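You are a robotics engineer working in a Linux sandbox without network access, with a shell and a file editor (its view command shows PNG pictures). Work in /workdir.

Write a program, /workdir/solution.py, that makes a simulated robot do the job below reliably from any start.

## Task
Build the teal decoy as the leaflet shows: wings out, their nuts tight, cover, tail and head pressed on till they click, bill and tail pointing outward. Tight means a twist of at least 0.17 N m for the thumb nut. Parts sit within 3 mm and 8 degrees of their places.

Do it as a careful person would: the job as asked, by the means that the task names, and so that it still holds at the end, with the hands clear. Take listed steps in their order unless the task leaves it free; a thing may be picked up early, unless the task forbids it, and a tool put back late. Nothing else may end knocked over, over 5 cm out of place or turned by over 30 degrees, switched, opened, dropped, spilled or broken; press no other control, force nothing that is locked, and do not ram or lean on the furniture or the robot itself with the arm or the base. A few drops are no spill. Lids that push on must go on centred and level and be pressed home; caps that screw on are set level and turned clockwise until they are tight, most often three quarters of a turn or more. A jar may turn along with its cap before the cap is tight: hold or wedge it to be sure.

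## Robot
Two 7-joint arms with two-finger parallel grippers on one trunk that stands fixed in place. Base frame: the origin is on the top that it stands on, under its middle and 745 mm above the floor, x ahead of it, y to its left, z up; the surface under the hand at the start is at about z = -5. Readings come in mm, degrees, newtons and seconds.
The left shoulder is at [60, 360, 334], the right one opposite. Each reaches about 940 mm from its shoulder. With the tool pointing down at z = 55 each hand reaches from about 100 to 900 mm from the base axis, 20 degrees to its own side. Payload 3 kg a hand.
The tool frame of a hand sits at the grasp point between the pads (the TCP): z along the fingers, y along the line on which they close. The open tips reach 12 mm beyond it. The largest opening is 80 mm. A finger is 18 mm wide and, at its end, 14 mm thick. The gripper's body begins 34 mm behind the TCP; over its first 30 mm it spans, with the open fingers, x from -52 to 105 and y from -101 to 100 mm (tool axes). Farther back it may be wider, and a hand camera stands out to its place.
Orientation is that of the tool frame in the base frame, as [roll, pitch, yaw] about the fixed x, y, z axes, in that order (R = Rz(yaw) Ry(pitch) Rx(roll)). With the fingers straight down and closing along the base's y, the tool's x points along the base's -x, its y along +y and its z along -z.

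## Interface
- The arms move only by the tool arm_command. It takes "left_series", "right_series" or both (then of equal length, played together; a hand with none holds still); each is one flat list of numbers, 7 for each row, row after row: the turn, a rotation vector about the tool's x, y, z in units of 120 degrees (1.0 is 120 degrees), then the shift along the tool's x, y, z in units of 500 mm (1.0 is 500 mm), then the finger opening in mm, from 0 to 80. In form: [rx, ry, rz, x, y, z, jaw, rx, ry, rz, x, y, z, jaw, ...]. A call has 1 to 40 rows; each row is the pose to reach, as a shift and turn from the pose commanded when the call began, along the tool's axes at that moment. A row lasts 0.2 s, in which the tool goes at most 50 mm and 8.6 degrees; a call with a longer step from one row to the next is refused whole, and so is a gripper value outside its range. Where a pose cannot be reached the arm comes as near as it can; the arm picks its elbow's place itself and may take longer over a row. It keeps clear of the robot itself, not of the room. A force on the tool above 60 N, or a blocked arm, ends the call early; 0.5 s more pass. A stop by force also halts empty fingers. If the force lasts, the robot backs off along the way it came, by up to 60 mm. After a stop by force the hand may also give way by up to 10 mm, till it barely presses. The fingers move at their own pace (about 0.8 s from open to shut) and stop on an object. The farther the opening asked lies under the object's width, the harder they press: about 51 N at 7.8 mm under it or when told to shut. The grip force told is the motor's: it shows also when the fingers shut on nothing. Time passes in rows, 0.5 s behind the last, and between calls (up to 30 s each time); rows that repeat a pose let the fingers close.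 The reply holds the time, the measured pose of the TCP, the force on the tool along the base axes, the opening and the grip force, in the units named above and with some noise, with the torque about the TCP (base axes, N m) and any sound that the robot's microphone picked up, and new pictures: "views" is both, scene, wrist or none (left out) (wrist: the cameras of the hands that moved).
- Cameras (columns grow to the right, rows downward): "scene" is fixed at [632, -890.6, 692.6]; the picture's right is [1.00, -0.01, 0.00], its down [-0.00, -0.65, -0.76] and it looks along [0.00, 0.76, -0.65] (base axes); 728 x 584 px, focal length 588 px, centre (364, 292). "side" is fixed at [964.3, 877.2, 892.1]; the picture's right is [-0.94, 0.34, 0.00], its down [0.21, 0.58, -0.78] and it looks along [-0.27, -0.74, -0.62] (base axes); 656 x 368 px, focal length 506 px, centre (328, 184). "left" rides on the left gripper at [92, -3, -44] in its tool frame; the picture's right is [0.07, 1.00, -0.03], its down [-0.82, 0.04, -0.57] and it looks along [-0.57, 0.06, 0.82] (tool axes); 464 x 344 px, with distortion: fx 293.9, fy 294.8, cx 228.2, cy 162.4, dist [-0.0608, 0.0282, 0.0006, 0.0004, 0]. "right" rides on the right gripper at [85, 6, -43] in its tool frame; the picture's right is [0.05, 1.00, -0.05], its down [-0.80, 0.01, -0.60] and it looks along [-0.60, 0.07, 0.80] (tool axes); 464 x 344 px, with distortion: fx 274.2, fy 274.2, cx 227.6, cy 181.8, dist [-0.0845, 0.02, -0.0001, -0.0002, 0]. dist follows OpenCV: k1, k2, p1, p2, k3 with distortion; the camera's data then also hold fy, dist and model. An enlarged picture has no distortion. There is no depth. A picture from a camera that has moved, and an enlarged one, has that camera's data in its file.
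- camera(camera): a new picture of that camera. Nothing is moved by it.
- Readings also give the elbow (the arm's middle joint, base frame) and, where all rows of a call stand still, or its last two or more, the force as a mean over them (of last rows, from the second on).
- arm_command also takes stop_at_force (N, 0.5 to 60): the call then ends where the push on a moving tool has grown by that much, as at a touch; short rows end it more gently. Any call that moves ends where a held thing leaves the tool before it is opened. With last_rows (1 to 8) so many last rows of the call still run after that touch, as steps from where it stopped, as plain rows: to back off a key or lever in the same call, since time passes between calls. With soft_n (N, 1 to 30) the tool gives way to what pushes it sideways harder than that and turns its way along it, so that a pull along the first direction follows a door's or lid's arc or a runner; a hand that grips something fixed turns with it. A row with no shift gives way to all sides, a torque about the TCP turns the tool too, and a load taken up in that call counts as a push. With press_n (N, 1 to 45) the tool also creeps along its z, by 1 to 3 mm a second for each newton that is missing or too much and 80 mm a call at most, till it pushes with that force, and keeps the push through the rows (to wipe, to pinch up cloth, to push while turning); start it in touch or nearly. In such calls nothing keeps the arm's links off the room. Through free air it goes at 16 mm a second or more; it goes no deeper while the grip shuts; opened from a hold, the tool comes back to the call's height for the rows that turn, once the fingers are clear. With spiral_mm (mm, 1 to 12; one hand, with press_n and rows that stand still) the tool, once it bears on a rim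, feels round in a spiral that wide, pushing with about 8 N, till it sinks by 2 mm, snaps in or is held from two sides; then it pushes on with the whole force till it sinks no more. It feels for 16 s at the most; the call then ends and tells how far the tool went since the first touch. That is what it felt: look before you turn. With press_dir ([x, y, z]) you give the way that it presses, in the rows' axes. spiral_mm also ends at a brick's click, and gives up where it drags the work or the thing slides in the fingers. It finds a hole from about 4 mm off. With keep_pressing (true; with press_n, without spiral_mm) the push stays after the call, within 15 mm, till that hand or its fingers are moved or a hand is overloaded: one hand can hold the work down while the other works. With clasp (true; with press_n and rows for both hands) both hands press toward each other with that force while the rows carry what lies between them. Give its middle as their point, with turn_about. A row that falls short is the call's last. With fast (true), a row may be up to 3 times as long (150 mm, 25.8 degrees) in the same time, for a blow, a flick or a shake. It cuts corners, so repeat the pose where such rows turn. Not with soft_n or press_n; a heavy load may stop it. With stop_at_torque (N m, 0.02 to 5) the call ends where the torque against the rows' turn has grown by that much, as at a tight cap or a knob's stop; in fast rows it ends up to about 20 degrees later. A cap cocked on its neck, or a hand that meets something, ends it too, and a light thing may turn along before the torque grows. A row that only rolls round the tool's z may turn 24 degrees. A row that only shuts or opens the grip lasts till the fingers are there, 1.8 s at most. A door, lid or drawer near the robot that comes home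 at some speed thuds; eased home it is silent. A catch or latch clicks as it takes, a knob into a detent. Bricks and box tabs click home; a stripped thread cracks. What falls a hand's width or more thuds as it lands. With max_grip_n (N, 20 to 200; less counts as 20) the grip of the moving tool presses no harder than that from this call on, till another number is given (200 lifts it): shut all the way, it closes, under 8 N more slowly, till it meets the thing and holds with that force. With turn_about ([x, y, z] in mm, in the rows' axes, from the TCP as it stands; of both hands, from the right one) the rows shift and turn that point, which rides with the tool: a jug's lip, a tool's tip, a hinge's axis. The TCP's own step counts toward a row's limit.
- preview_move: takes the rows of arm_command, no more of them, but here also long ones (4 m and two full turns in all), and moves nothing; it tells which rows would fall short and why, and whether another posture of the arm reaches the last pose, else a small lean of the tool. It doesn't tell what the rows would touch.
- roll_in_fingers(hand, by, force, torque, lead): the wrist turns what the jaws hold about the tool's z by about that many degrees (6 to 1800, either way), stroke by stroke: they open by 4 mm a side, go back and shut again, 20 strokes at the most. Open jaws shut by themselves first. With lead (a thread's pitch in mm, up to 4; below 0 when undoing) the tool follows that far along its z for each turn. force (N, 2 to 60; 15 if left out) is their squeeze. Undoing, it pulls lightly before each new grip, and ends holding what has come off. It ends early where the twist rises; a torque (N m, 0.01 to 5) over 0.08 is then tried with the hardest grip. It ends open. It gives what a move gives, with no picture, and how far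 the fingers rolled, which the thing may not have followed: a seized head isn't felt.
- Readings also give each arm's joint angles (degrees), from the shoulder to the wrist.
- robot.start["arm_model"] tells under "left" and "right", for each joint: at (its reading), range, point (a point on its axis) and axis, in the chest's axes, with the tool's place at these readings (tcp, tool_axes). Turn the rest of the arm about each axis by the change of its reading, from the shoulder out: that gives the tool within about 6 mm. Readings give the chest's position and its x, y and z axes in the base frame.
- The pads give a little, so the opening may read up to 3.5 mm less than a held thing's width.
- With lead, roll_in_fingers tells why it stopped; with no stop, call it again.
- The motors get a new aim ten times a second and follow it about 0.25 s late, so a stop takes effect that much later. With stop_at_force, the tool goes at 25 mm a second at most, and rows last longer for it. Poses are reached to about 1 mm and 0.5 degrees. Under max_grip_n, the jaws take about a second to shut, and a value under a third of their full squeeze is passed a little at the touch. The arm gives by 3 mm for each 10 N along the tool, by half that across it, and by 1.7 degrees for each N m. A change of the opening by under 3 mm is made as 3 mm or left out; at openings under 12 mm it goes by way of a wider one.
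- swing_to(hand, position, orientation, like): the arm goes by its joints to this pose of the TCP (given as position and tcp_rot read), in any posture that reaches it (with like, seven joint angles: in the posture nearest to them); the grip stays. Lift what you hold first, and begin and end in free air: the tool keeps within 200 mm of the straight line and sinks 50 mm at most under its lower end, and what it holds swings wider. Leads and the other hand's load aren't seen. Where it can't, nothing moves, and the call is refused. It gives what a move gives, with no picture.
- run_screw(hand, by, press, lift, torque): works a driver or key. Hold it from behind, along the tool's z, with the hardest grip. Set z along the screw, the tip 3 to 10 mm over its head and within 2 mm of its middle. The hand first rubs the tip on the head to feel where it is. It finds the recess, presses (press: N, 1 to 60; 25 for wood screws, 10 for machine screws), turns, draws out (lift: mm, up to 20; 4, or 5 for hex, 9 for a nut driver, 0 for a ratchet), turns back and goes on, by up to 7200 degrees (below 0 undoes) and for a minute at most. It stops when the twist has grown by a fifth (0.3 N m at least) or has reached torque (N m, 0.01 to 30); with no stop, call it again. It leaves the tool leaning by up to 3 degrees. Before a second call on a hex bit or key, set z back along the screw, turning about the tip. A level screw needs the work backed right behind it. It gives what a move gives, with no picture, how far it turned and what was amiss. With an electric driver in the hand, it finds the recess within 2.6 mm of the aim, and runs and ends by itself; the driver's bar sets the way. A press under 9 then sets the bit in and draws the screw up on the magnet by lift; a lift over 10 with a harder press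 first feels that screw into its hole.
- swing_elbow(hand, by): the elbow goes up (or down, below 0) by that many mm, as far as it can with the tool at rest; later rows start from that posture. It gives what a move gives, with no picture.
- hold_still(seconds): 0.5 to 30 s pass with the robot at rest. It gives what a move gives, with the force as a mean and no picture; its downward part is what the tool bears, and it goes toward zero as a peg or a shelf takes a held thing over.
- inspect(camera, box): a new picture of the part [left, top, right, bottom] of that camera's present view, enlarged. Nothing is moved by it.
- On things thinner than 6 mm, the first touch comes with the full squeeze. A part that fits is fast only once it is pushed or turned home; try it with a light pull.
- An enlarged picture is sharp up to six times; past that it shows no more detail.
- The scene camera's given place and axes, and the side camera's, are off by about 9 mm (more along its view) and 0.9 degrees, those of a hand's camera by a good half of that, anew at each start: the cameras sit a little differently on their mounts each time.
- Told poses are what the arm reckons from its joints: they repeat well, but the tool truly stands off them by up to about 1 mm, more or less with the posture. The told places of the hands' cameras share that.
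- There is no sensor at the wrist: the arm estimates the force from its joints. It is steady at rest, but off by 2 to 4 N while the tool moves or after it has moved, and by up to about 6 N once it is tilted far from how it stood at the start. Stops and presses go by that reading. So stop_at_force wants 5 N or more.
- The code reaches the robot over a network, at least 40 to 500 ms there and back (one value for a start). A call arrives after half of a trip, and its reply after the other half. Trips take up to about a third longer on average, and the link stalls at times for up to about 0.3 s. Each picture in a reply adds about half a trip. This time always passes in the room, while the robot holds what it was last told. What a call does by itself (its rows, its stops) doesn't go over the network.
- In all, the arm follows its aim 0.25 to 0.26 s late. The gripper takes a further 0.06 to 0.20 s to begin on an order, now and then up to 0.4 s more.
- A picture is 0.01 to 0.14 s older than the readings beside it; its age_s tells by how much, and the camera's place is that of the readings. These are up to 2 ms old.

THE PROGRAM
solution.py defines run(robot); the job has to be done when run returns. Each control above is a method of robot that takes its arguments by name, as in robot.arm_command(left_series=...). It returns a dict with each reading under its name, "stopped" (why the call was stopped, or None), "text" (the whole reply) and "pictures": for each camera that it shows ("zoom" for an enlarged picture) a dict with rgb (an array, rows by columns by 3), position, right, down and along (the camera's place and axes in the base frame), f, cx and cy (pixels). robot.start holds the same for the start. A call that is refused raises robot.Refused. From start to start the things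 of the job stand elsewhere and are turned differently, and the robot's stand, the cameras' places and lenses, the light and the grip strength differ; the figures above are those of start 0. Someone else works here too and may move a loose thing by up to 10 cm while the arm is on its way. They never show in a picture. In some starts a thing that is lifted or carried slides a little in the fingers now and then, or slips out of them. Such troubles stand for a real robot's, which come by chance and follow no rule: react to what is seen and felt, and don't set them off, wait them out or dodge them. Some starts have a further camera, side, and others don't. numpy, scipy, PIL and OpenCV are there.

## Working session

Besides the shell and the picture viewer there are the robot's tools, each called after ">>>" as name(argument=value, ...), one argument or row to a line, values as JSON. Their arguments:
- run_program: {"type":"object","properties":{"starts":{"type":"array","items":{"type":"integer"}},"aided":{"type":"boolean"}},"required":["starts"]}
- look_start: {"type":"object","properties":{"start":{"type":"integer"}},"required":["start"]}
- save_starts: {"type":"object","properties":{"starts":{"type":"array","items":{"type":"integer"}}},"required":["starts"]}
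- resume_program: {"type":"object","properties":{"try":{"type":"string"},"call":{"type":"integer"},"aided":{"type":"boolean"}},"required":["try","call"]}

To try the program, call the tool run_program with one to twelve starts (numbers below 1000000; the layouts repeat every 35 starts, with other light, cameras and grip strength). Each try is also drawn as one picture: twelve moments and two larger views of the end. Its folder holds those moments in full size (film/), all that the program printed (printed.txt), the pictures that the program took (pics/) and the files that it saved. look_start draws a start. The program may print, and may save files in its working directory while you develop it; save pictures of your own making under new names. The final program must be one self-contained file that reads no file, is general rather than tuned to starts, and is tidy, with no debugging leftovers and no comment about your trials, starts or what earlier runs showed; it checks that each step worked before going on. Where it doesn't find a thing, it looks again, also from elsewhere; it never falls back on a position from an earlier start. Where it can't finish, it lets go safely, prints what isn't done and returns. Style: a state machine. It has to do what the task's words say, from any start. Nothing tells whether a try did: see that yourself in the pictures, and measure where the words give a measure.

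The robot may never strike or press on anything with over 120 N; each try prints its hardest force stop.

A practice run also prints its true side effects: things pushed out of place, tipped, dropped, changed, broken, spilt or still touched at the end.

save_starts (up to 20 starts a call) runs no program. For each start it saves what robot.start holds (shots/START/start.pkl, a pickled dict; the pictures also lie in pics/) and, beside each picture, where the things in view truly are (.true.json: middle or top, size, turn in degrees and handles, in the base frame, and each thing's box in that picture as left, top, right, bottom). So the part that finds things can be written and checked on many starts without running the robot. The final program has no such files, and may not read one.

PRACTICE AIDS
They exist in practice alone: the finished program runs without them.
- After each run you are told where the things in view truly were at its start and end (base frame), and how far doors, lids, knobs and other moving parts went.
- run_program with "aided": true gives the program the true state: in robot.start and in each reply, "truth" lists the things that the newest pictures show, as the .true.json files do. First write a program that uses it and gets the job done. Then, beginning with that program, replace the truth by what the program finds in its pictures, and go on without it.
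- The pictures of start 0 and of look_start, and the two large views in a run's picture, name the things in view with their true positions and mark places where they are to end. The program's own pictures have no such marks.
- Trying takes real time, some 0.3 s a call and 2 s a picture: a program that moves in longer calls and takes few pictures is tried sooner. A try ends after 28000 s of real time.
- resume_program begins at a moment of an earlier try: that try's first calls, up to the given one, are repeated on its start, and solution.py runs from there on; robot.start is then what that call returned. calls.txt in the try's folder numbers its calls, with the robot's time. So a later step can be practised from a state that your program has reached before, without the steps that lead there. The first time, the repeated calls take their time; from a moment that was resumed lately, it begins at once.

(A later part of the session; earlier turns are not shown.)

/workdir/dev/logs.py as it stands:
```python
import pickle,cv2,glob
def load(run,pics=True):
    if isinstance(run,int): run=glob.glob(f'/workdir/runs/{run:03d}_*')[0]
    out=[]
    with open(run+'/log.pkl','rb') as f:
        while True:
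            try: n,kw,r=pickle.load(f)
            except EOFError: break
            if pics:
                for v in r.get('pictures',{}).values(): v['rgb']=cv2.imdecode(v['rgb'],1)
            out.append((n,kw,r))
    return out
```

```bash
cd /workdir && cat src/g_rig.py src/d_arms.py
```

```text
# ---------------------------------------------------------------- moving about and looking

class Rig:
    """The two arms at the bench: the moves and looks that the job's states are made of."""

    def __init__(self, robot):
        readings = dict(robot.start)
        self.arms = [Arm(robot, name, readings) for name in HANDS]
        self.bench = Bench(self.arms)

    def park(self, arm):
        """Takes an arm out of the way and back to its usual posture."""
        home = shift(470, SIDE[arm.name] * 540, 300) @ turn(Y, 180)
        for _ in range(5):
            if max(gap(arm.pose, home)) < 5:
                break
            arm.sweep(self.bench.route(arm, home) or line(arm.pose, self.bench.way_out(arm)))
        else:
            raise Trouble(f'the {arm.name} arm finds no way out')
        usual = arm.solve([home])[0][0]
        if abs(usual - arm.joints).max() > 12:
            arm.call('swing_to', hand=arm.name, position=home[:3, 3].tolist(), orientation=[180, 0, 180],
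                     like=usual.tolist())

    def travel(self, arm, *targets):
        """Takes a hand to the first of the targets that there is a way to."""
        targets = list(itertools.compress(targets, arm.solve(targets)[1] < np.inf))
        if abs(wrap(arm.solve([arm.pose])[0][0] - arm.joints)).max() > 35:
            self.park(arm)
        for hindrance in (None, self.bench.other(arm), arm):
            if hindrance:
                self.park(hindrance)
            for target in targets[:4]:
                path = self.bench.route(arm, target)
                if path:
                    arm.sweep(path)
                    if max(gap(arm.pose, target)) > 8:
                        raise Trouble(f'the {arm.name} arm fell short')
                    return
        raise Trouble(f'the {arm.name} arm finds no way')

    def view(self, arm, box=((0, 0), (1, 1))):
        other = self.bench.other(arm)
        fingers = Shape(hand_shape(round(arm.width)).pieces[len(PALM):])
        return View(arm.picture(box), arm.mount, [(fingers, arm.pose), (hand_shape(round(other.width)), other.pose)])

    def look(self, arm, points, margin=12):
        """A view of the points and what lies within the margin of them."""
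        grown = np.reshape(points, (-1, 1, 3)) + margin * np.vstack([np.eye(3), -np.eye(3)])
        return self.view(arm, arm.box_round(grown.reshape(-1, 3)))

    def face(self, arm, shape, T, distance, slant, unlike=()):
        """Brings a hand's camera to where it sees a thing well."""
        poses = self.bench.vantages(arm, shape, T, distance, slant, unlike)
        if not poses:
            raise Trouble(f'the {arm.name} camera has no place to look from')
        self.travel(arm, *poses)

    def make_room(self, arm, point, radius=450):
        """Parks the other arm if it is near a point where this one is to work."""
        other = self.bench.other(arm)
        if np.linalg.norm(other.pose[:2, 3] - point[:2]) < radius:
            self.park(other)

    def free_arm(self, point):
        """The empty hand on the point's side of the table, with room made for it."""
        arm = min(self.arms, key=lambda a: (a.part is not None, -SIDE[a.name] * point[1]))
        self.make_room(arm, point)
        return arm

    def scan(self, arm, aside=0):
        """Views from above of an arm's half of the table; aside shifts and turns the camera's stations."""
        self.park(self.bench.other(arm))
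        side, views = SIDE[arm.name], []
        arm.jaw = 80
        for x, y, bearing, slant in ((570, 150, 30, 12), (610, 300, 0, 22), (570, 350, -35, 12)):
            point = x, side * (y + aside * (y - 250) / 30), 0
            self.travel(arm, *[arm.vantage(point, 430, side * bearing + a, slant) for a in (aside, 0)])
            views += [self.view(arm, np.add([(0, 0), (0.5, 0.5)], corner))
                      for corner in itertools.product((0, 0.5), repeat=2)]
        return views

    def circle(self, arm, shape, T, points, stations):
        """Views of the points around a thing, one by one from several sides; stations are distances and slants."""
        cameras = []
        for distance, slant in stations:
            self.face(arm, shape, T, distance, slant, cameras)
            cameras.append(arm.pose @ arm.camera)
            yield self.look(arm, points, 18)

    def surroundings(self, part, pose):
        """Points that span a part and the deck around its place."""
        deck = carry(self.bench.body @ shift(*0.6 * part.goals[0][:2, 3]), circle(60))
        return np.vstack([carry(pose, part.shape.corners), deck])

    def sight_body(self, views, part, pose):
        """Brings the body's pose up to date, trusting the last view most, and makes the views agree on it."""
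        bench, sightings = self.bench, []
        for view in views:
            shape, wings = bench.assembly(part)
            T, merit, _ = fit(shape, bench.body, [view], spread(2, 0.6, 0.08, 1.5), 6, [(part.shape, pose), *wings],
                              count=700)
            print('   body merit %.2f' % merit, twist_between(bench.body, T) * [1, 1, 1, 57, 57, 57])  # DEV
            if merit > 0.38:
                bench.move_body(T)
                sightings.append((view, T))
        if not sightings:
            raise Trouble('the body is not where it was')
        for view, T in sightings:
            view.told = bench.body @ invert(T) @ view.told

    def gauge(self, part, on_body):
        """Measures with both cameras how a part sits in the hand; on_body, also where the body is under it."""
        bench = self.bench
        arm = bench.holder(part)
        arm.confirm_hold()
        guess = arm.pose @ invert(arm.grasp.pose)
        points = self.surroundings(part, guess) if on_body else carry(guess, part.shape.corners)
        views = [self.look(a, points, 16) for a in (bench.other(arm), arm)]
        if on_body:
            self.sight_body(views, part, guess)
        fits = [fit(part.shape, guess, views, sigma, reach, bench.things(), 0.3 if on_body else 1.5)
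                for sigma, reach in ((spread(1, 1, 0.7, 0.7), 3), (spread(4, 4, 6, 3), 10))]
        T, merit, _ = fits[int(fits[1][1] > fits[0][1] + 0.05)]
        print('   held merit %.2f %.2f' % (fits[0][1], fits[1][1]), twist_between(invert(arm.pose) @ guess, invert(arm.pose) @ T) * [1, 1, 1, 57, 57, 57])  # DEV
        if merit < 0.4:
            raise Trouble(f'the {part.name} is not made out in the hand')
        arm.grasp = Grasp(invert(T) @ arm.pose, arm.grasp.width, 0, arm.grasp.firm)
        return T

    def sight_mounted(self, arm, part, slant):
        """Brings the poses of the body and of a part on it up to date; tells whether the part is made out."""
        bench, stations = self.bench, ((240, slant), (240, slant + 15))
        self.make_room(arm, part.pose[:3, 3])
        arm.jaw = 80
        views = list(self.circle(arm, part.shape, part.pose, self.surroundings(part, part.pose), stations))
        self.sight_body(views, part, part.pose)
        T, merit, _ = fit(part.shape, part.pose, views, spread(1, 3, 2.5, 2.5), 6, bench.things(part.shape), 0.3)
        print('   check %.2f' % merit, min((twist_between(np.eye(4), invert(bench.body @ g) @ T) * [1, 1, 1, 57, 57, 57] for g in part.goals), key=np.linalg.norm))  # DEV
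        if merit > 0.4:
            part.pose = T
        return merit > 0.4

    def take(self, arm, part, grasp, pose):
        """Moves the open hand in to a grasp on the part and closes it; backs out again if that fails."""
        target = pose @ grasp.pose
        before = target @ shift(z=(arm.pose[:3, 3] - target[:3, 3]) @ target[:3, 2])
        opening = arm.jaw
        arm.glide(before)
        if arm.feel(target, step=4) < 4:
            arm.grip(0)
            print('   took', arm.width, '%.1f' % grasp.width, arm.force, np.array(gap(arm.pose, target)))  # DEV
            if -6 < arm.width - grasp.width < 3:
                arm.part, arm.grasp = part, Grasp(invert(pose) @ arm.pose, grasp.width, 0, grasp.firm)
                return
            arm.grip(opening)
        arm.glide(before)
        raise Trouble(f'the fingers did not get hold of the {part.name}')

    def lift(self, arm, target):
        """Lifts a held part; if the body comes up with it, sets both down again and lets go."""
        part, start, tare = arm.part, arm.pose, arm.force
        arm.glide(target)
        print('   lifted', arm.force - tare)  # DEV
        if arm.force[2] - tare[2] < -6.5:
            arm.feel(start, 15)
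            self.let_go(arm)
            part.pose, part.mounted = start @ invert(arm.grasp.pose), True
            raise Trouble(f'the {part.name} is stuck')

    def let_go(self, arm, back=STANDOFF):
        """Opens the hand, though not so far that the backs of its fingers jam, and draws it back."""
        arm.part = None
        arm.grip(max(arm.width, arm.grasp.width) + 6)
        if arm.width < arm.jaw - 0.7:
            arm.grip(min(arm.width - 1.2, arm.jaw - 3))
            print('   eased', arm.width)  # DEV
        arm.glide(arm.pose @ shift(z=-back))

    def put_down(self, arm):
        """Sets down whatever a hand holds, as it is held: on a free spot if there is a way to one."""
        if arm.part:
            middle = carry(arm.pose @ invert(arm.grasp.pose), arm.part.shape.middle)
            targets = [frame(spot + 150 * Z - middle) @ arm.pose for spot in self.bench.free_spots(arm.part)]
            arm.sweep(next(filter(None, (self.bench.route(arm, T) for T in targets)), [arm.pose]))
            arm.feel(shift(z=self.bench.table - arm.pose[2, 3]) @ arm.pose, 6, step=5)
            self.let_go(arm)

    def lower(self, arm, target, enough):
        """Feels a held part down until it is near enough to the target; gives how far above that it stays."""
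        tare = arm.force
        for attempt in range(3):
            if attempt == 1:
                for _ in range(4):
                    arm.push(12, tare)
            if attempt == 2:
                arm.follow([arm.pose] * 3, press_n=10, spiral_mm=3, press_dir=(-arm.pose[2, :3]).tolist())
            arm.feel(frame([*arm.pose[:2, 3], target[2, 3] - 6], target[:3, :3]) if attempt else shift(z=-6) @ target)
            short = arm.pose[2, 3] - target[2, 3]
            print('   short %.1f' % short, arm.force, twist_between(target, arm.pose)[:3])  # DEV
            if short < enough:
                break
        return short


# ---------------------------------------------------------------- the arms

class Trouble(Exception):
    """A step did not come out as it should."""


PALM = np.array([[(-24, -105, -110), (24, 105, -31)], [(-35, -105, -110), (35, 105, -82)],
                 [(-56, -25, -83), (-20, 25, -35)], [(20, -14, -98), (90, 14, -52)],
                 [(62, -30, -80), (122, 30, -26)], [(-50, -50, -260), (50, 50, -100)],
                 [(20, 20, -145), (85, 85, -95)]], float)
TIP = 12.0
FINGER = np.array([[(-9, 0, -6), (9, 14, TIP)], [(-10.5, 2, -14), (10.5, 20, -6)], [(-10.5, 9, -34), (10.5, 26, -14)]])
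BALL = ellipsoid([1, 1, 1]).skin(0.3)
REST = np.array([0, 0, 0, 110, 0, 70, -45.0])
ROW_MM, ROW_DEGREES = 44, 7.4
STROKE = 45   # degrees through which a nut is twisted with the full grip
GIVE = np.array([0.18, 0.18, 0.35])   # mm for each newton on the tool


def hand_boxes(opening, shut=None, swept=False):
    """Boxes in the tool frame that hold the hand as it closes from opening to shut; swept, also its way in."""
    finger = FINGER + np.outer([opening if shut is None else shut, opening], Y) / 2
    boxes = np.concatenate([PALM, finger, np.sort(finger * [1, -1, 1], axis=1)])
    boxes[:, 0, 2] -= 70 * swept
    return boxes


def box_distance(boxes, points, cap=40.0):
    """Least distance between any of the boxes and any of the points, or the cap if that is less."""
    points = points[((points > boxes[:, 0].min(0) - cap) & (points < boxes[:, 1].max(0) + cap)).all(1)]
    beyond = np.maximum(np.maximum(boxes[:, 0] - points[:, None], points[:, None] - boxes[:, 1]), 0)
    return np.sqrt(np.einsum('ijk,ijk->ij', beyond, beyond).min(initial=cap ** 2))


@functools.lru_cache(maxsize=None)
def hand_shape(opening):
    return Shape([block(*box.T.ravel()) for box in hand_boxes(opening)])


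def line(start, end, step=ROW_MM, eased=True):
    """Poses along the straight way to the end, at most a step apart."""
    distance, angle = gap(start, end)
    count = int(max(distance / step, angle / ROW_DEGREES) * (np.pi / 2 if eased else 1)) + 1
    shares = np.arange(1, count + 1) / count
    twist = twist_between(start, end)
    return [nudge(start, s * twist) for s in (np.sin(shares * np.pi / 2) ** 2 if eased else shares)]


class Arm:
    """One arm with its hand and camera.  Both arms share the latest readings."""

    def __init__(self, robot, name, readings):
        self.robot, self.name, self.readings = robot, name, readings
        model = readings['arm_model'][name]
        chest = frame(readings['chest position'], np.transpose(readings['chest axes']))
        self.axes, self.points = unit(np.array(model['axis']) @ chest[:3, :3].T), carry(chest, model['point'])
        self.at, self.limits = np.array(model['at']), np.transpose(model['range'])
        self.tool = chest @ frame(model['tcp'], Rotation.from_matrix(np.transpose(model['tool_axes'])).as_matrix())
        self.lens = robot.camera(camera=name)['pictures'][name]
        self.camera = invert(self.pose) @ camera_pose(self.lens)
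        self.mount = np.eye(4)
        self.jaw = min(self.width, 80.0)
        self.part, self.grasp = None, None
        self.heard = ''

    @property
    def pose(self):
        angles = self.readings[self.name + '_tcp_rot']
        return frame(self.readings[self.name + '_position'], Rotation.from_euler('xyz', angles, degrees=True).as_matrix())

    @property
    def joints(self):
        return np.array(self.readings[self.name + '_joint angles'])

    @property
    def width(self):
        return self.readings[self.name + '_width']

    @property
    def force(self):
        return np.array(self.readings[self.name + '_ft_force'])

    @property
    def clicked(self):
        return 'snap' in self.heard or 'click' in self.heard

    def forward(self, joints):
        """For rows of joint angles: the tool's poses, and the joints' axes and points."""
        T = np.tile(np.eye(4), (len(joints), 1, 1))
        axes, points = [], []
        for axis, point, angles in zip(self.axes, self.points, np.radians(joints - self.at).T):
            axes.append(T[:, :3, :3] @ axis)
            points.append(T[:, :3, :3] @ point + T[:, :3, 3])
            T[:, :3, :3] = T[:, :3, :3] @ Rotation.from_rotvec(np.outer(angles, axis)).as_matrix()
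            T[:, :3, 3] = points[-1] - T[:, :3, :3] @ point
        return T @ self.tool, np.stack(axes, 1), np.stack(points, 1)

    def solve(self, poses):
        """Joint angles, elbow up, for each pose, and their strain, which is infinite out of reach."""
        poses = np.asarray(poses)
        joints = np.tile(REST, (len(poses), 1))
        low, high = self.limits
        for k in range(24):
            T, axes, points = self.forward(joints)
            miss = np.c_[(poses[:, :3, 3] - T[:, :3, 3]) / 400, poses[:, :3, 2] - T[:, :3, 2]]
            J = np.concatenate([np.cross(axes, T[:, None, :3, 3] - points) / 400, np.cross(axes, T[:, None, :3, 2])], 2)
            pull = 0.05 * 0.7 ** k * np.array([0.15, 0.01, 1, 0.01, 0.15, 0.05, 1])
            slope = (J @ miss[:, :, None])[:, :, 0] - pull * np.radians(joints - REST)
            step = np.degrees(np.linalg.solve(J @ J.transpose(0, 2, 1) + np.diag(2 * pull), slope[:, :, None]))[:, :, 0]
            joints = np.clip(joints + step / np.maximum(abs(step).max(1, keepdims=True) / 20, 1), low, high)
        roll = np.degrees(np.arctan2(*[(poses[:, :3, 0] * T[:, :3, k]).sum(1) for k in (1, 0)]))
        middle = (low + high) / 2
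        joints[:, 6] = middle[6] + wrap(joints[:, 6] + roll * np.sign(self.axes[6] @ self.tool[:3, 2]) - middle[6])
        spare = np.c_[np.minimum(joints - low, high - joints), 3 * (joints[:, 3] - 32)]
        spare[:, 3] *= 2
        reached = (np.linalg.norm(miss, axis=1) < 0.004) & (spare.min(1) > 14)
        strain = ((20 / np.maximum(spare, 1)) ** 2).sum(1) + (joints[:, 2] / 60) ** 2 + (joints[:, 4] / 120) ** 2
        return joints, np.where(reached, strain, np.inf)

    def links(self, joints):
        """Middles and radii of balls that hold the arm from the shoulder to the wrist."""
        _, (axes,), (points,) = self.forward(joints[None])
        shoulder, elbow, wrist = points[[0, 3, 5]]
        middles = np.vstack([np.linspace(shoulder, elbow, 4)[1:], np.linspace(elbow, wrist, 5)[1:4],
                             wrist + np.outer([-45, 45], axes[5])])
        return middles, np.array([90, 100, 100, 90, 85, 95, 70, 70])

    def boxes(self):
        """Boxes in the tool frame that hold the hand and its load."""
        boxes = hand_boxes(max(self.width, self.jaw), self.width if self.part else min(self.width, self.jaw))
        for solid in self.part.shape.solids if self.part else ():
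            corners = carry(invert(self.grasp.pose), solid.rings.reshape(-1, 3))
            boxes = np.concatenate([boxes, [(corners.min(0), corners.max(0))]])
        return boxes

    def skin(self, pose=None, joints=None):
        """Points on the hand and the arm, as they stand or in another posture."""
        middles, radii = self.links(self.joints if joints is None else joints)
        hand = carry(self.pose if pose is None else pose, hand_shape(round(self.width)).skin(10))
        return np.vstack([hand, (middles[:, None] + radii[:, None, None] * BALL).reshape(-1, 3)])

    def call(self, control, **arguments):
        reply = getattr(self.robot, control)(**arguments)
        self.readings.update(reply)
        self.heard += reply.get('heard') or ''
        self.confirm_hold()
        return reply

    def confirm_hold(self):
        stop = self.readings.get('stopped') or ''
        told = 'left the tool' in stop and f'{self.name} hand' in stop
        if self.part and (told or self.width < self.grasp.width / 2 - 1):
            part, self.part = self.part, None
            part.pose, part.mounted = None, False
            raise Trouble(f'the {part.name} slipped out of the {self.name} hand')

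    def rows(self, poses):
        steps = [invert(self.pose) @ T for T in poses]
        numbers = [np.r_[np.degrees(rotvec(T)) / 120, T[:3, 3] / 500, self.jaw] for T in steps]
        return {self.name + '_series': np.ravel(numbers).tolist()}

    def follow(self, poses, **options):
        """Plays the poses as rows, in as many calls as they need; gives the last reply."""
        while True:
            count = next((k for k, T in enumerate(poses[:40]) if gap(self.pose, T)[1] > 160), 40)
            reply = self.call('arm_command', **self.rows(poses[:count]), **options)
            poses = poses[count:]
            if reply['stopped'] or not poses:
                return reply
            poses = line(self.pose, poses[0], eased=False) + poses[1:]

    def glide(self, target):
        """A straight move through free air."""
        self.sweep(line(self.pose, target))

    def sweep(self, poses):
        reply = self.follow(poses)
        if reply['stopped']:
            raise Trouble(f'the {self.name} arm was stopped: {reply["stopped"]}')

    def feel(self, target, force=8.0, step=2.0):
        """A slow straight move that ends at a touch; gives how far it stayed short of the target."""
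        way = unit(target[:3, 3] - self.pose[:3, 3])
        self.follow(line(self.pose, target, step, eased=False), stop_at_force=force)
        return (target[:3, 3] - self.pose[:3, 3]) @ way

    def push(self, newtons, tare, over=None):
        """One step toward a push straight down; the tool gives way to the side unless it is to stay over a pose."""
        step = (self.force - tare - newtons * Z) * GIVE
        if over is not None:
            step[:2] += 0.8 * (over - self.pose)[:2, 3]
        self.follow([frame(share * np.clip(step, -3.5, 3.5)) @ self.pose for share in (0.5, 1)])

    def bear_down(self, home, tare, most):
        """Pushes ever harder toward a pose, up to so many newtons; tells whether something has clicked."""
        for _ in range(14):
            newtons = self.force[2] - tare[2]
            if self.clicked or newtons > most or self.pose[2, 3] < home[2, 3] - 4:
                break
            self.push(newtons + 6.5, tare, home if self.width < 5 else None)
            print('   press', self.force - tare, self.pose[:3, 3] - home[:3, 3])  # DEV
        return self.clicked

    def roll(self, degrees, squeeze, torque):
        """Turns a nut clockwise in the fingers; gives the degrees rolled and whether the twist reached the torque."""
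        reply = self.call('roll_in_fingers', hand=self.name, by=degrees, force=squeeze, torque=torque, lead=PITCH)
        self.jaw = self.width
        return reply['fingers rolled'], 'rose to the torque' in (reply['stopped'] or '')

    def grip(self, opening):
        self.jaw = float(np.clip(opening, 0, 80))
        self.follow([self.pose] * 3)

    def vantage(self, point, distance, bearing, slant):
        """The tool's pose for a look at the point along a bearing, slanted from straight down."""
        camera = frame(point) @ turn(Z, bearing) @ turn(Y, -slant) @ frame(axes=np.c_[Y, X, -Z]) @ shift(z=-distance)
        return camera @ invert(self.camera)

    def box_round(self, points):
        """The part of this camera's view that holds the points."""
        local = carry(invert(self.pose @ self.camera @ self.mount), points)
        rays = np.clip(local[:, :2] / np.maximum(local[:, 2:], 5), -1, 1)
        rays *= 1 + self.lens['dist'][0] * (rays ** 2).sum(1, keepdims=True)
        pixels = rays * self.lens['f'] + [self.lens['cx'], self.lens['cy']]
        return np.array([pixels.min(0), pixels.max(0)]) / self.lens['rgb'].shape[1::-1]

    def picture(self, box=((0, 0), (1, 1))):
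        """An enlarged picture; the box's corners are given as shares of the view."""
        low, high = np.clip(box, 0, 1)
        half = np.maximum(high - low, 0.15) / 2
        middle = np.clip((low + high) / 2, half, 1 - half)
        corners = np.array([middle - half, middle + half]) * (np.array(self.lens['rgb'].shape[1::-1]) - 1)
        return self.robot.inspect(camera=self.name, box=[int(v) for v in corners.ravel()])['pictures']['zoom']
```

View /workdir/runs/027_start130/film.png

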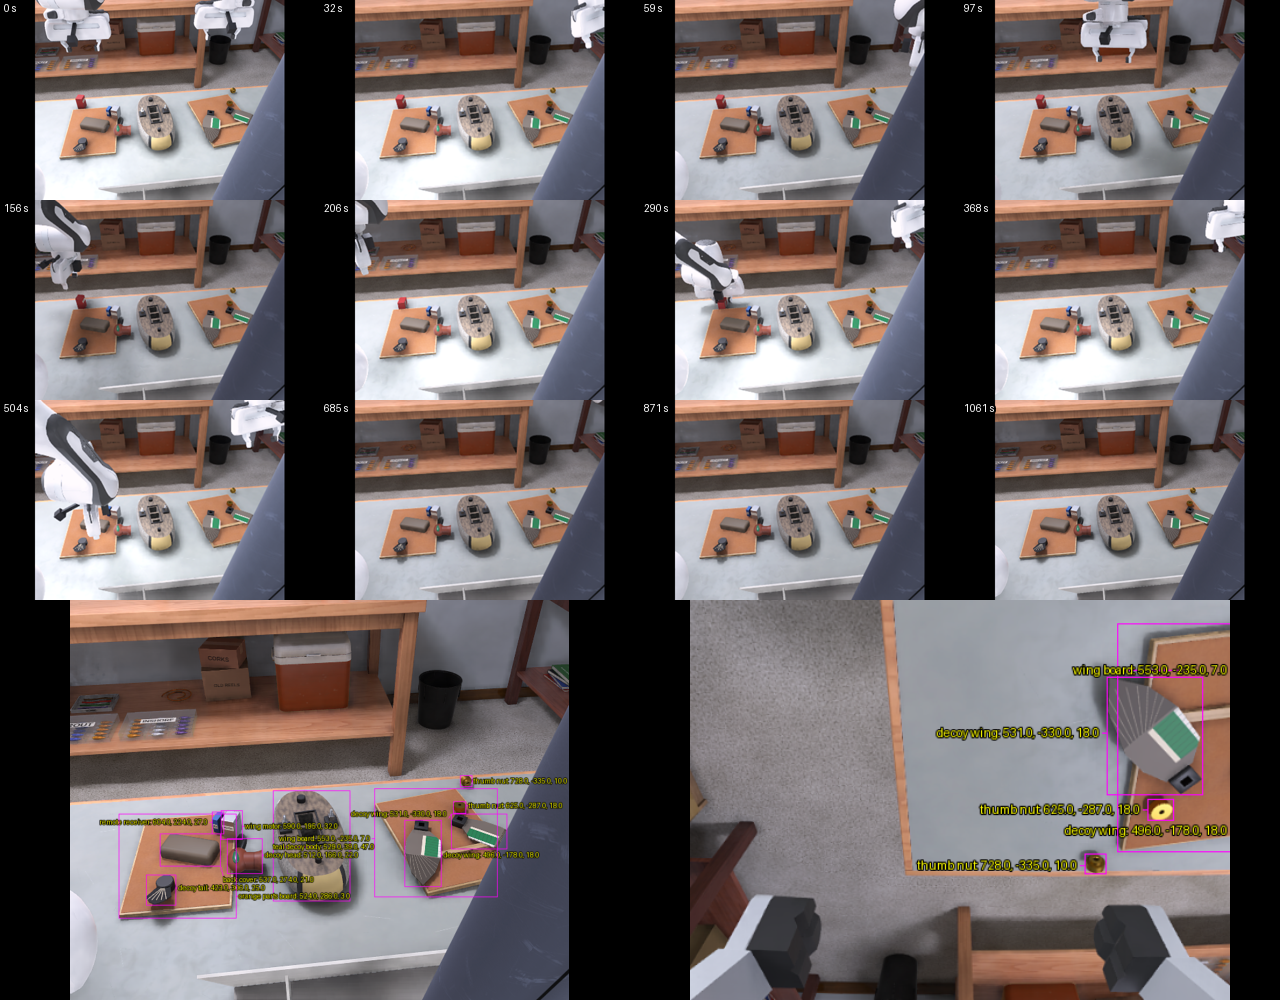

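```bash
cd /workdir && cat dev/t20.py; python3 dev/t20.py 027_start130 122 129
```

```text
import sys; sys.path.insert(0,'dev')
from logs import load
import numpy as np
L=[l for l in load('runs/'+sys.argv[1],False) if l[0]!='refused']
for k in range(int(sys.argv[2]),int(sys.argv[3])+1):
    n,kw,r=L[k]; h=kw.get('hand') or ('left' if 'left_series' in kw else 'right')
    if n=='inspect': continue
    s=kw.get(h+'_series')
    print(k,n,h,'rows',len(s)//7 if s else kw,'jaw',round(s[-1],1) if s else None,'w',r[h+'_width'],'ff',r[h+'_finger_force'],r[h+'_position'],r[h+'_ft_force'],r[h+'_wrist_torque'],r.get('stopped'),r.get('heard'))
    if len(sys.argv)>4: print('    ',[(t['name'],t['centre'],t.get('yaw')) for t in r.get('truth',[]) if any(w in t['name'] for w in sys.argv[4:])])
122 arm_command left rows 1 jaw 44.9 w 45.1 ff 0.1 [695.6, 350.2, 66.3] [1.5, 0.4, -0.5] [-0.02, 0.29, 0.1] None None
123 arm_command left rows 12 jaw 44.9 w 45.1 ff 0.0 [697.3, 350.4, 20.7] [1.6, 0.9, -2.4] [-0.22, 0.18, -0.01] None None
124 arm_command left rows 3 jaw 0.0 w 29.0 ff 54.2 [697.3, 350.3, 20.7] [0.6, 1.0, -2.2] [-0.21, 0.0, -0.02] None None
125 arm_command left rows 1 jaw 0.0 w 29.0 ff 53.7 [697.3, 350.8, 30.6] [0.6, 0.6, -2.5] [-0.28, 0.01, -0.16] None None
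126 arm_command right rows 13 jaw 80.0 w 80.1 ff 0.1 [469.4, -540.1, 301.0] [0.5, 1.9, -0.8] [-0.07, 0.11, 0.12] None None
127 arm_command left rows 31 jaw 0.0 w 0.0 ff 38.9 [696.8, 348.1, 111.4] [0.5, 0.6, -1.9] [-0.15, 0.07, -0.15] stopped in row 5 (left hand): the held thing left the tool; the commanded pose is now the measured one None
128 arm_command left rows 33 jaw 0.0 w 0.0 ff 38.9 [492.0, 521.8, 282.4] [1.5, 0.0, -1.1] [-0.19, 0.13, -0.18] None thud, thud, thud
129 arm_command left rows 9 jaw 0.0 w 0.0 ff 38.8 [470.2, 539.6, 299.8] [2.1, -0.5, -1.5] [0.14, 0.27, -0.1] None None
```

```bash
cd /workdir && cat src/e_bench.py
```

```text
# ---------------------------------------------------------------- what stands where, and plans

# An arm with a grasp on a part at some pose of the part, and the room that the hand has there.
Hold = collections.namedtuple('Hold', 'cost arm grasp pose room')
STANDOFF = 45.0
# The ways to hold the shut fingers for a touch, with their lowest edge on z = 0.
POINTERS = np.array([shift(z=abs(T[2, :2]) @ FINGER[0, 1, :2]) @ T @ shift(z=-TIP) for T in (
    turn(Z, bearing) @ turn(Y, 180 - slant) @ turn(Z, roll) for bearing in range(0, 360, 30)
    for slant, roll in [(0, 0), *itertools.product((25, 45), range(0, 360, 90))])])


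def resting(shape, up):
    """The pose of a shape that lies on z = 0 with that axis up and its middle over the origin."""
    axis = unit(np.cross(up, Z)) if abs(up[2]) < 0.999 else X
    T = turn(axis, lean(up)) @ frame(-shape.middle)
    return shift(z=-carry(T, shape.corners)[:, 2].min()) @ T


@functools.lru_cache(maxsize=None)
def room_between(first, second):
    """The room between two hands that come in to these grasps on one part."""
    return min(box_distance(hand_boxes(a.width + 10, a.width, swept=True),
                            carry(invert(a.pose) @ b.pose, hand_shape(round(b.width)).skin(10)), cap=15)
               for a, b in ((first, second), (second, first)))


def partners(hold, others):
    """Those of the other hand's holds that can be taken at the same time as this one, the best first."""
    rooms = [(h, room_between(hold.grasp, h.grasp)) for h in others if h.arm is not hold.arm]
    return sorted((h._replace(cost=h.cost + 16 / (room + 2)) for h, room in rooms if room > 2), key=lambda h: h.cost)


class Bench:
    """What is known of the table top, and the moves that are possible on it."""

    def __init__(self, arms):
        self.arms = arms
        self.table, self.hull, self.body, self.parts = 0.0, body_shape(), None, []
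        self.fixtures, self.spots = np.zeros((0, 3)), np.zeros((0, 4))

    @property
    def levels(self):
        return self.table, self.table + BOARD

    def waiting(self):
        return [part for part in self.parts if not part.mounted]

    def other(self, arm):
        return next(a for a in self.arms if a is not arm)

    def holder(self, part):
        return next((arm for arm in self.arms if arm.part is part), None)

    def things(self, but=None):
        parts = [(p.shape, p.pose) for p in self.parts if not self.holder(p)]
        return [(shape, T) for shape, T in [(self.hull, self.body)] + parts if T is not None and shape is not but]

    def assembly(self, but=None):
        """The body with the parts that sit on it without play, as one shape; and the other parts on it."""
        mounted = [p for p in self.parts if p.mounted and p is not but]
        shapes = [p.shape.moved(invert(self.body) @ p.pose) for p in mounted if 'wing' not in p.name]
        return (Shape([piece for shape in [self.hull] + shapes for piece in shape.pieces]),
                [(p.shape, p.pose) for p in mounted if 'wing' in p.name])

    def move_body(self, T):
        for part in self.parts:
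            if part.mounted:
                part.pose = T @ invert(self.body) @ part.pose
        self.body = T

    def obstacles(self, but=None, more=()):
        return np.vstack([self.fixtures, *more] + [carry(T, shape.skin()) for shape, T in self.things(but)])

    def room(self, arm, pose, joints, boxes, obstacles):
        """How far the boxes of a hand, and its arm, are from the obstacles and the table."""
        lowest = pose[2, 3] + (boxes * pose[2, :3]).min(1).sum(1).min()
        middles, radii = arm.links(joints)
        lowest_link = (middles[:, 2] - radii).min()
        high = obstacles[obstacles[:, 2] > lowest_link - 40]
        return min(lowest - self.table, lowest_link - self.table, (cdist(high, middles) - radii).min(initial=40),
                   box_distance(boxes, carry(invert(pose), obstacles[obstacles[:, 2] > lowest - 40])))

    def route(self, arm, target):
        """Poses that take a hand and its load to the target, as low as is clear; None if there is no way."""
        start = arm.pose
        (first, last), strain = arm.solve([start, target])
        if np.isinf(strain[1]):
            return None
        first[6] = arm.joints[6] + wrap(first[6] - arm.joints[6])
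        boxes, obstacles = arm.boxes(), self.obstacles(more=[self.other(arm).skin()])
        turning = arm.forward(np.linspace(first, last, 21))[0]
        angle = 20 * max(gap(A, B)[1] for A, B in zip(turning, turning[1:]))
        count = int(1.6 * max(gap(start, target)[0] / ROW_MM, angle / ROW_DEGREES)) + 2
        shares = np.sin(np.linspace(0, np.pi / 2, count + 1))[:, None] ** 2
        crossing = arm.forward(first + shares * (last - first))[0]
        crossing[:, :3, 3] = start[:3, 3] + shares * (target[:3, 3] - start[:3, 3])
        crossing[0], crossing[-1] = start, target
        for floor in min(start[2, 3], target[2, 3]) + np.array([0, 25, 50, 80, 120, 170, 230, 300]):
            crossing[:, 2, 3] = np.maximum(crossing[:, 2, 3], floor)
            path = np.array([start, *line(start, crossing[0]), *crossing[1:], *line(crossing[-1], target)])
            joints, strain = arm.solve(path)
            way = np.r_[0, np.cumsum(np.linalg.norm(np.diff(path[:, :3, 3], axis=0), axis=1))]
            if np.isinf(strain[way > 60]).any() or abs(np.diff(joints[way > 60], axis=0)).max(initial=0) > 40:
                continue
            room = np.array([self.room(arm, T, q, boxes, obstacles) for T, q in zip(path, joints)])
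            if (room > np.minimum(18, np.minimum(room[0] + way / 8, room[-1] + (way[-1] - way) / 8) - 3)).all():
                return list(path[1:])
        return None

    def leeway(self, arm, step):
        """The room that a hand and its load have along a short straight step."""
        boxes, obstacles = arm.boxes(), self.obstacles(more=[self.other(arm).skin()])
        return np.array([self.room(arm, frame(share * step) @ arm.pose, arm.joints, boxes, obstacles)
                         for share in np.linspace(0.3, 1, 8)])

    def way_out(self, arm):
        """Where a short step brings a hand that is hemmed in, with the most room all the way."""
        steps = [40 * Z, *circle(30, 25, 12), *circle(40, 0, 12)]
        reached = arm.solve([frame(step) @ arm.pose for step in steps])[1] < np.inf
        room = np.array([self.leeway(arm, step) for step in steps])
        return frame(steps[np.argmax(room.mean(1) + 3 * room.min(1) + 10 * reached)]) @ arm.pose

    def vantages(self, arm, shape, T, distance, slant, unlike=()):
        """Poses for a look at a thing, the best first: in reach, unhindered, and across the given cameras."""
        point, skin = carry(T, shape.middle), carry(T, shape.skin(8)[::1 + len(shape.skin(8)) // 60])
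        poses = [arm.vantage(point, distance * farther, bearing, angle) for farther, angle in
                 ((1, slant), (1.25, 0.6 * slant), (1.3, 58), (1.5, 5)) for bearing in range(0, 360, 20)]
        other = self.other(arm)
        blockers = self.things(shape) + [(hand_shape(round(other.width)), other.pose)]
        obstacles = self.obstacles(more=[other.skin()])
        costs = {}
        for k, (pose, joints, strain) in enumerate(zip(poses, *arm.solve(poses))):
            if k == 36 and len(costs) > 8:
                break
            if strain < np.inf and self.room(arm, pose, joints, hand_boxes(80, 0), obstacles) > 25:
                eye = (pose @ arm.camera)[:3, 3]
                hidden = np.any([s.hides(carry(invert(B), skin), carry(invert(B), eye)) for s, B in blockers], axis=0)
                alike = [unit((point - eye)[:2]) @ unit((point - C[:3, 3])[:2]) for C in unlike]
                costs[k] = (0.5 * strain + abs(joints - arm.joints).max() / 150 + 6 * hidden.mean() + 1.5 * (k // 18)
                            + 2 * max([a * a + 0.6 * a for a in alike], default=0))
        return [poses[k] for k in sorted(costs, key=costs.get)]

    def holds(self, pairs, poses, obstacles, steepest):
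        """Each pair of arm and grasp that can get at the part, with the best of the part's poses for it."""
        found = {}
        for arm in self.arms:
            tries = [(grasp, pose, pose @ grasp.pose) for a, grasp in pairs if a is arm for pose in poses]
            tries = [(grasp, pose, T) for grasp, pose, T in tries if lean(-T[:3, 2]) < steepest]
            if not tries:
                continue
            joints, strain = arm.solve([T for _, _, T in tries])
            strain = np.maximum(strain, arm.solve([T @ shift(z=-STANDOFF) for _, _, T in tries])[1])
            costs = 0.6 * strain + [grasp.cost + 3 * (lean(-T[:3, 2]) / steepest) ** 1.5 for grasp, _, T in tries]
            for k in np.argsort(costs):
                grasp, pose, T = tries[k]
                if costs[k] < np.inf and (arm, grasp) not in found:
                    room = self.room(arm, T, joints[k], hand_boxes(grasp.width + 6, grasp.width, swept=True), obstacles)
                    if room > (0 if grasp is arm.grasp else 1):
                        found[arm, grasp] = Hold(costs[k] + 4 / (room + 1), arm, grasp, pose, room)
        return sorted(found.values(), key=lambda hold: hold.cost)

    def picks(self, part, pose, firm=False, more=()):
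        """The ways to get hold of a part that lies at the pose, or the way that it is held."""
        if pose is None:
            arm = self.holder(part)
            return [Hold(0, arm, arm.grasp, None, 0)]
        if any(cdist(wing[:, :2], carry(pose, part.shape.skin(8))[:, :2]).min() < 8 for wing in more):
            return []
        pairs = [(arm, grasp) for arm in self.arms for grasp in part.grasps if grasp.firm or not firm]
        return self.holds(pairs, [pose], self.obstacles(part.shape, more), 58)

    def seats(self, part, pairs, more=()):
        goals = [self.body @ goal for goal in part.goals]
        pairs = [(arm, grasp) for arm, grasp in pairs if grasp.firm]
        return self.holds(pairs, goals, self.obstacles(part.shape, more), 6 if part.fastening == 'screw' else 36)

    def meeting(self, giver, taker):
        """The taker's hold at the place in the air where both hands can be on the part; None if there is none."""
        left, right = (h.grasp.pose for h in sorted((giver, taker), key=lambda hold: hold.arm.name))
        across = unit(right[:3, 2] - left[:3, 2])
        ahead = unit(np.cross(across, 0.01 * left[:3, 0] - right[:3, 2] - left[:3, 2]))
        level = invert(frame((left[:3, 3] + right[:3, 3]) / 2, np.c_[ahead, across, np.cross(ahead, across)]))
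        poses = np.array([shift(x, 0, z) @ turn(Z, yaw) @ turn(X, roll) @ turn(Y, pitch) @ level
                          for x, z, yaw, roll, pitch in itertools.product(
                              (480, 560), (200, 260, 320), (-20, 0, 20), (-15, 0, 15), range(0, 360, 30))])
        solved = [(h, *h.arm.solve(poses @ h.grasp.pose @ shift(z=-back))) for h in (giver, taker) for back in (0, 70)]
        costs = 0.3 * sum(strain for _, _, strain in solved) + poses[:, 2, 3] / 200
        obstacles = self.obstacles()
        for k in np.argsort(costs)[:150]:
            if costs[k] < np.inf and all(self.room(h.arm, poses[k] @ h.grasp.pose, joints[k], hand_boxes(80, 0, True),
                                                   obstacles) > 30 for h, joints, _ in solved):
                return taker._replace(pose=poses[k])
        return None

    def plan(self, part, pose, handovers=1):
        """Holds that bring a part to its place in its turn: the first one, those of any hand-overs, and the last."""
        more = [carry(self.body @ p.goals[0], p.shape.skin()) for p in self.parts[:self.parts.index(part)]
                if 'wing' in p.name and not p.mounted]
        picks = {(h.arm, h.grasp): h for h in self.picks(part, pose, True, more)}
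        direct = [(picks[h.arm, h.grasp], h) for h in self.seats(part, picks, more)]
        if direct:
            return list(min(direct, key=lambda chain: chain[0].cost + chain[1].cost))
        pairs = list(itertools.product(self.arms, part.grasps))
        picks = self.picks(part, pose, False, more)[:40]
        seats = self.seats(part, pairs, more) if picks else []
        once = ((a, b) for a in picks for b in partners(a, seats)[:2])
        twice = ((a, between, b) for between in (Hold(grasp.cost, arm, grasp, None, 0) for arm, grasp in pairs)
                 for b in partners(between, seats)[:1] for a in partners(between, picks)[:1])
        for chains in (once, twice)[:handovers]:
            for chain in sorted(chains, key=lambda chain: sum(hold.cost for hold in chain))[:12]:
                meetings = [self.meeting(a, b) for a, b in zip(chain, chain[1:])]
                if all(meetings):
                    return [chain[0], *meetings, chain[-1]]
        return None

    def free_spots(self, part, cramped=None):
        """Up to six spots for a part to wait for its turn, well away from a cramped one; the near and roomy first."""
        earlier = [carry(self.body @ p.goals[0], p.shape.skin()) for p in self.parts[:self.parts.index(part)]]
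        obstacles = self.obstacles(part.shape, earlier)
        standing = obstacles[obstacles[:, 2] > self.table + BOARD + 1][::3]
        spots = self.spots[self.spots[:, 3] > min(part.shape.radius, 50), :3]
        if cramped and cramped.pose is not None:
            spots = spots[np.linalg.norm(spots - cramped.pose[:3, 3], axis=1) > 140 + part.shape.radius]
        room = cdist(spots[:, :2], standing[:, :2]).min(1) - part.shape.radius
        costs, chosen = np.linalg.norm(spots - part.pose[:3, 3], axis=1) / 8 - np.minimum(room, 100), []
        for k in np.argsort(costs):
            if room[k] > 15 and len(chosen) < 6 and all(np.linalg.norm(spots[k] - spot) > 70 for spot in chosen):
                chosen.append(spots[k])
        return chosen

    def plan_aside(self, part, pose, cramped=None):
        """Two holds that take a part to a free spot from where it can be mounted later."""
        picks = {(h.arm, grasp): h for h in self.picks(part, pose)[:24] for grasp in part.releases(h.grasp)}
        nearest = max((T[:3, :3] @ up for T in part.twins for up in part.any_ups), key=lambda up: up @ part.pose[2, :3])
        for ups, spot in itertools.product([(nearest, Z), [part.twins[-1][:3, 2]]], self.free_spots(part, cramped)):
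            rests = [frame(spot) @ turn(Z, yaw) @ resting(part.shape, up) for up in ups for yaw in range(0, 360, 45)]
            for hold in self.holds(picks, rests, self.obstacles(part.shape), 58)[:3]:
                if self.plan(part, hold.pose):
                    return [picks[hold.arm, hold.grasp], hold]
        return None

    def movable(self, part, pose):
        return self.picks(part, pose) and (self.plan(part, pose, handovers=2) or self.plan_aside(part, pose))

    def threatened(self, part):
        """Whether a part lies where it could not be mounted from in its turn, and can be moved now."""
        return (part.pose is not None and not self.plan(part, part.pose, handovers=2)
                and (self.plan_aside(part, part.pose) or self.in_the_way(part) or self.plan_shove(part)))

    def in_the_way(self, part):
        """A loose neighbour that keeps the hands from the part, if there is one."""
        skin = carry(part.pose, part.shape.skin(8))
        for other in self.parts:
            pose = other.pose
            if other is part or other.mounted or pose is None or cdist(skin, carry(pose, other.shape.skin(8))).min() > 110:
                continue
            other.pose = None
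            freed = self.movable(part, part.pose)
            other.pose = pose
            if freed and self.plan_aside(other, pose, part):
                return other
        return None

    def touch(self, arm, stations):
        """Poses of a shut hand, turned alike, for stations of a point, obstacles and the room needed there."""
        poses = [frame(point) @ POINTERS for point, _, _ in stations]
        joints, strains = zip(*map(arm.solve, poses))
        costs = np.max(strains, 0) + 2 * POINTERS[:, 2, 2]
        for k in np.argsort(costs):
            if costs[k] < np.inf and all(self.room(arm, T[k], q[k], hand_boxes(0), obstacles) > needed
                                         for T, q, (_, obstacles, needed) in zip(poses, joints, stations)):
                yield [T[k] for T in poses]

    def plan_shove(self, part):
        """An arm and the poses with which its shut fingers shove a part out to where it can be taken."""
        skin, obstacles = carry(part.pose, part.shape.skin()), self.obstacles(part.shape)
        middle, tree = carry(part.pose, part.shape.middle), cKDTree(obstacles)
        flanks, ways = skin[skin[:, 2] > skin[:, 2].min() + 5], []
        for way, distance in itertools.product(circle(1, sides=24), (30, 60, 90, 120)):
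            track = flanks[:, None] + np.outer(np.arange(10, distance + 1, 10), way)
            rubbing = (tree.query(track, distance_upper_bound=3)[0] < 3).sum() / len(flanks)
            if rubbing < 0.3 and cdist(self.spots[self.spots[:, 3] > 0, :2], [(middle + distance * way)[:2]]).min() < 30:
                ways.append((distance + 400 * rubbing, way, distance))
        for _, way, distance in sorted(ways, key=lambda w: w[0]):
            shoved = frame((distance - 15) * way) @ part.pose
            if not any(hold.room > 3 for hold in self.picks(part, shoved)):
                continue
            lane = skin[abs((skin - middle) @ np.cross(Z, way)) < 16]
            start = middle + (((lane - middle) @ way).min() - 20) * way - 3 * Z
            stations = [(start + z * Z, np.vstack([obstacles, skin]), 2) for z in (50, 25, 0)]
            stations += [(start + s * (distance + 8) * way, obstacles, 2) for s in (0.33, 0.67, 1)]
            arms = sorted(self.arms, key=lambda a: -SIDE[a.name] * middle[1])
            shove = next(((arm, T[0], T[2], T[-1]) for arm in arms for T in self.touch(arm, stations)), None)
            if shove and self.movable(part, shoved):
                return shove
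        return None

    def wedges(self, arm, stroke):
        """Poses for shut fingers where the far wing would swing, were the other hand to turn the body along."""
        axis, obstacles = stroke[0][:3, 3], self.obstacles()
        busy = np.vstack([self.other(arm).skin(T) for T in (shift(z=30) @ stroke[0], *stroke)])
        wings = np.vstack([carry(T, shape.skin(1.5)) for shape, T in self.assembly()[1]]) - axis
        reach = np.linalg.norm(wings, axis=1)
        clockwise = unit(np.cross(wings[reach.argmax()], Z))
        for share in (0.85, 0.92):
            edge = max(wings[abs(reach - share * reach.max()) < 5], key=lambda point: point @ clockwise)
            point = axis + edge + 20 * clockwise - 9 * Z
            yield from (pose for pose, _ in self.touch(arm, [(point, obstacles, 3), (point, busy, 22)]))

    def plan_twist(self, part):
        """A hold for turning a nut on its stud, if there is one, and poses for the other hand as a wedge."""
        pairs = [(arm, grasp) for arm in self.arms for grasp in part.grasps if grasp.firm]
        holds, first = self.holds(pairs, [self.body @ part.goals[0]], self.obstacles(part.shape), 6), None
        for hold in sorted(holds, key=lambda h: h.cost - SIDE[h.arm.name] * (h.pose - self.body)[1, 3] / 5):
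            stroke = [hold.pose @ hold.grasp.pose @ turn(Z, a) for a in (0, STROKE / 2, STROKE)]
            if hold.arm.solve(stroke)[1].max() < np.inf:
                first, wedges = first or hold, list(itertools.islice(self.wedges(self.other(hold.arm), stroke), 6))
                if len(wedges) > 1:
                    return hold, wedges
        return first, []
```

```bash
cd /workdir && grep -n "right nut" runs/027_start66/out.txt | head -3; sed -n '/^PICK right nut/,/^EXAMINE left nut/p' runs/027_start66/out.txt | grep -v "found " | cut -c1-220
```

```text
11:   found right nut 0.69 [ 742.41 -376.9     1.77] 1
31:   found right nut 0.68 [ 742.32 -376.72    1.79] 1
174:EXAMINE right nut  #294 t=828
PICK right nut  #298 t=840
   last look 0.73 [ 0.   -0.12 -0.11  0.02  0.03  0.08]
   took 22.7 23.8 [-0.9 -1.9  1.4] [0.72 0.46]
      [305 arm_command] stopped in row 2 (right hand): the held thing left the tool; the commanded pose is now the measured one
Trouble: the right nut slipped out of the right hand
RECOVER right nut  #305 t=859
   body anew [0.48 0.34 0.48 0.34 0.48 0.33 0.49 0.33] [-0.02  0.48 -0.41 -0.13  0.03  0.04]
SEARCH right nut  #314 t=890
CHOOSE right nut  #347 t=938
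EXAMINE right nut  #347 t=938
   examined 0.81 [ 686.58 -300.65   14.21] 0.1
PLAN right nut  #351 t=977
   plan False [('right', 0.7, 7.5, 0), ('right', 0.9, 4.7, 0)]
PICK right nut  #351 t=977
   last look 0.84 [-0.07 -0.08 -0.01  0.01 -0.01  0.07]
   took 22.4 23.8 [ 0.4 -0.3  1.7] [0.8  0.09]
   lifted [-0.4 -1.3 -1.7]
ALIGN right nut  #359 t=1001
   body merit 0.66 [-1.62 -0.2  -0.21  0.02  0.02 -0.03]
   body merit 0.58 [ 0.84 -0.02  0.33  0.   -0.01 -0.05]
   held merit 0.70 0.70 [-0.28  0.92 -0.08 -0.22 -0.26 -0.  ]
SEAT right nut  #364 t=1014
      [365 arm_command] stopped in row 19 (right hand): the force on the tool changed by as much as was asked; the commanded pose now lies on the row's line, as far along as the tool got
   short 5.9 [ 0.6 -0.3  1.8] [0.12 0.32 5.91]
SCREW right nut  #366 t=1025
      [367 roll_in_fingers] fingers rolled: 720.0 | strokes: 5
   turns 3.9 [-0.48 -3.08  4.31]
      [369 roll_in_fingers] fingers rolled: 720.0 | strokes: 5
   turns 1.9 [-0.18 -3.38  0.41]
      [371 roll_in_fingers] fingers rolled: 720.0 | strokes: 5
   turns -0.1 [-0.88 -3.58 -0.79]
      [373 roll_in_fingers] fingers rolled: 184.0 | strokes: 4 | stopped: the twist at the wrist rose to the torque asked for
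   turns -0.6 [-0.18 -3.18 -0.79]
CHECK right nut  #374 t=1217
   body merit 0.11 [ 1.9   0.71  0.09 -0.    0.   -0.53]
   body merit 0.14 [-0.69 -1.21  0.03 -0.   -0.    0.19]
Trouble: the body is not where it was
RECOVER right nut  #378 t=1227
   body anew [0.25 0.29 0.51 0.3  0.51 0.3  0.3  0.51] [ -4.27   5.86  -0.05  -0.02  -0.01 -11.36]
CHECK right nut  #386 t=1260
   body merit 0.64 [-0.2  -0.18 -0.17  0.   -0.    0.12]
   body merit 0.63 [-0.04  0.16  0.12  0.   -0.01 -0.18]
   check 0.76 [-0.1   0.11 -0.16 -0.22  0.07  0.5 ]
TIGHTEN right nut  #390 t=1271
   wedged True
      [395 arm_command] right hand out of reach, approached as far as the arm can: row 25 (row 25: the arm would meet the other arm; short by 21.0 mm and 5.0 degrees)
      [396 arm_command] right hand out of reach, approached as far as the arm can: row 1 (row 1: the arm would meet the other arm; short by 4.0 mm and 1.0 degrees)
      [398 roll_in_fingers] fingers rolled: 45.0 | strokes: 2
SCREW right nut  #401 t=1323
      [408 roll_in_fingers] fingers rolled: 62.0 | strokes: 3 | stopped: the twist at the wrist rose to the torque asked for
   turns 0.0 [-0.62  0.41 -0.16]
CHECK right nut  #409 t=1379
   body merit 0.13 [-0.99  3.05 -0.22  0.   -0.   -0.73]
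   body merit 0.06 [ 0.66 -0.83 -0.03  0.   -0.   -0.01]
Trouble: the body is not where it was
RECOVER right nut  #413 t=1388
   body anew [0.17 0.1  0.5  0.28 0.28 0.51 0.5  0.27] [ 25.49  62.12   0.37   0.     0.02 -98.29]
CHECK right nut  #421 t=1418
   body merit 0.56 [-0.37 -0.78  0.08  0.   -0.   -0.08]
   body merit 0.55 [-0.    0.45 -0.   -0.    0.01  0.01]
   check 0.76 [-0.13  0.12 -0.62  0.82 -0.37  0.08]
TIGHTEN right nut  #425 t=1430
   wedged True
      [432 roll_in_fingers] fingers rolled: 2.0 | strokes: 2 | stopped: the twist at the wrist rose to the torque asked for
CHECK right nut  #435 t=1474
   body merit 0.71 [ 1.11  0.43 -0.39 -0.    0.   -1.67]
   body merit 0.64 [-0.31  0.03  0.16 -0.   -0.   -0.04]
   check 0.80 [-0.02 -0.01 -0.31 -0.44 -0.47  0.27]
CHOOSE right nut  #439 t=1485
EXAMINE left nut  #439 t=1485
```

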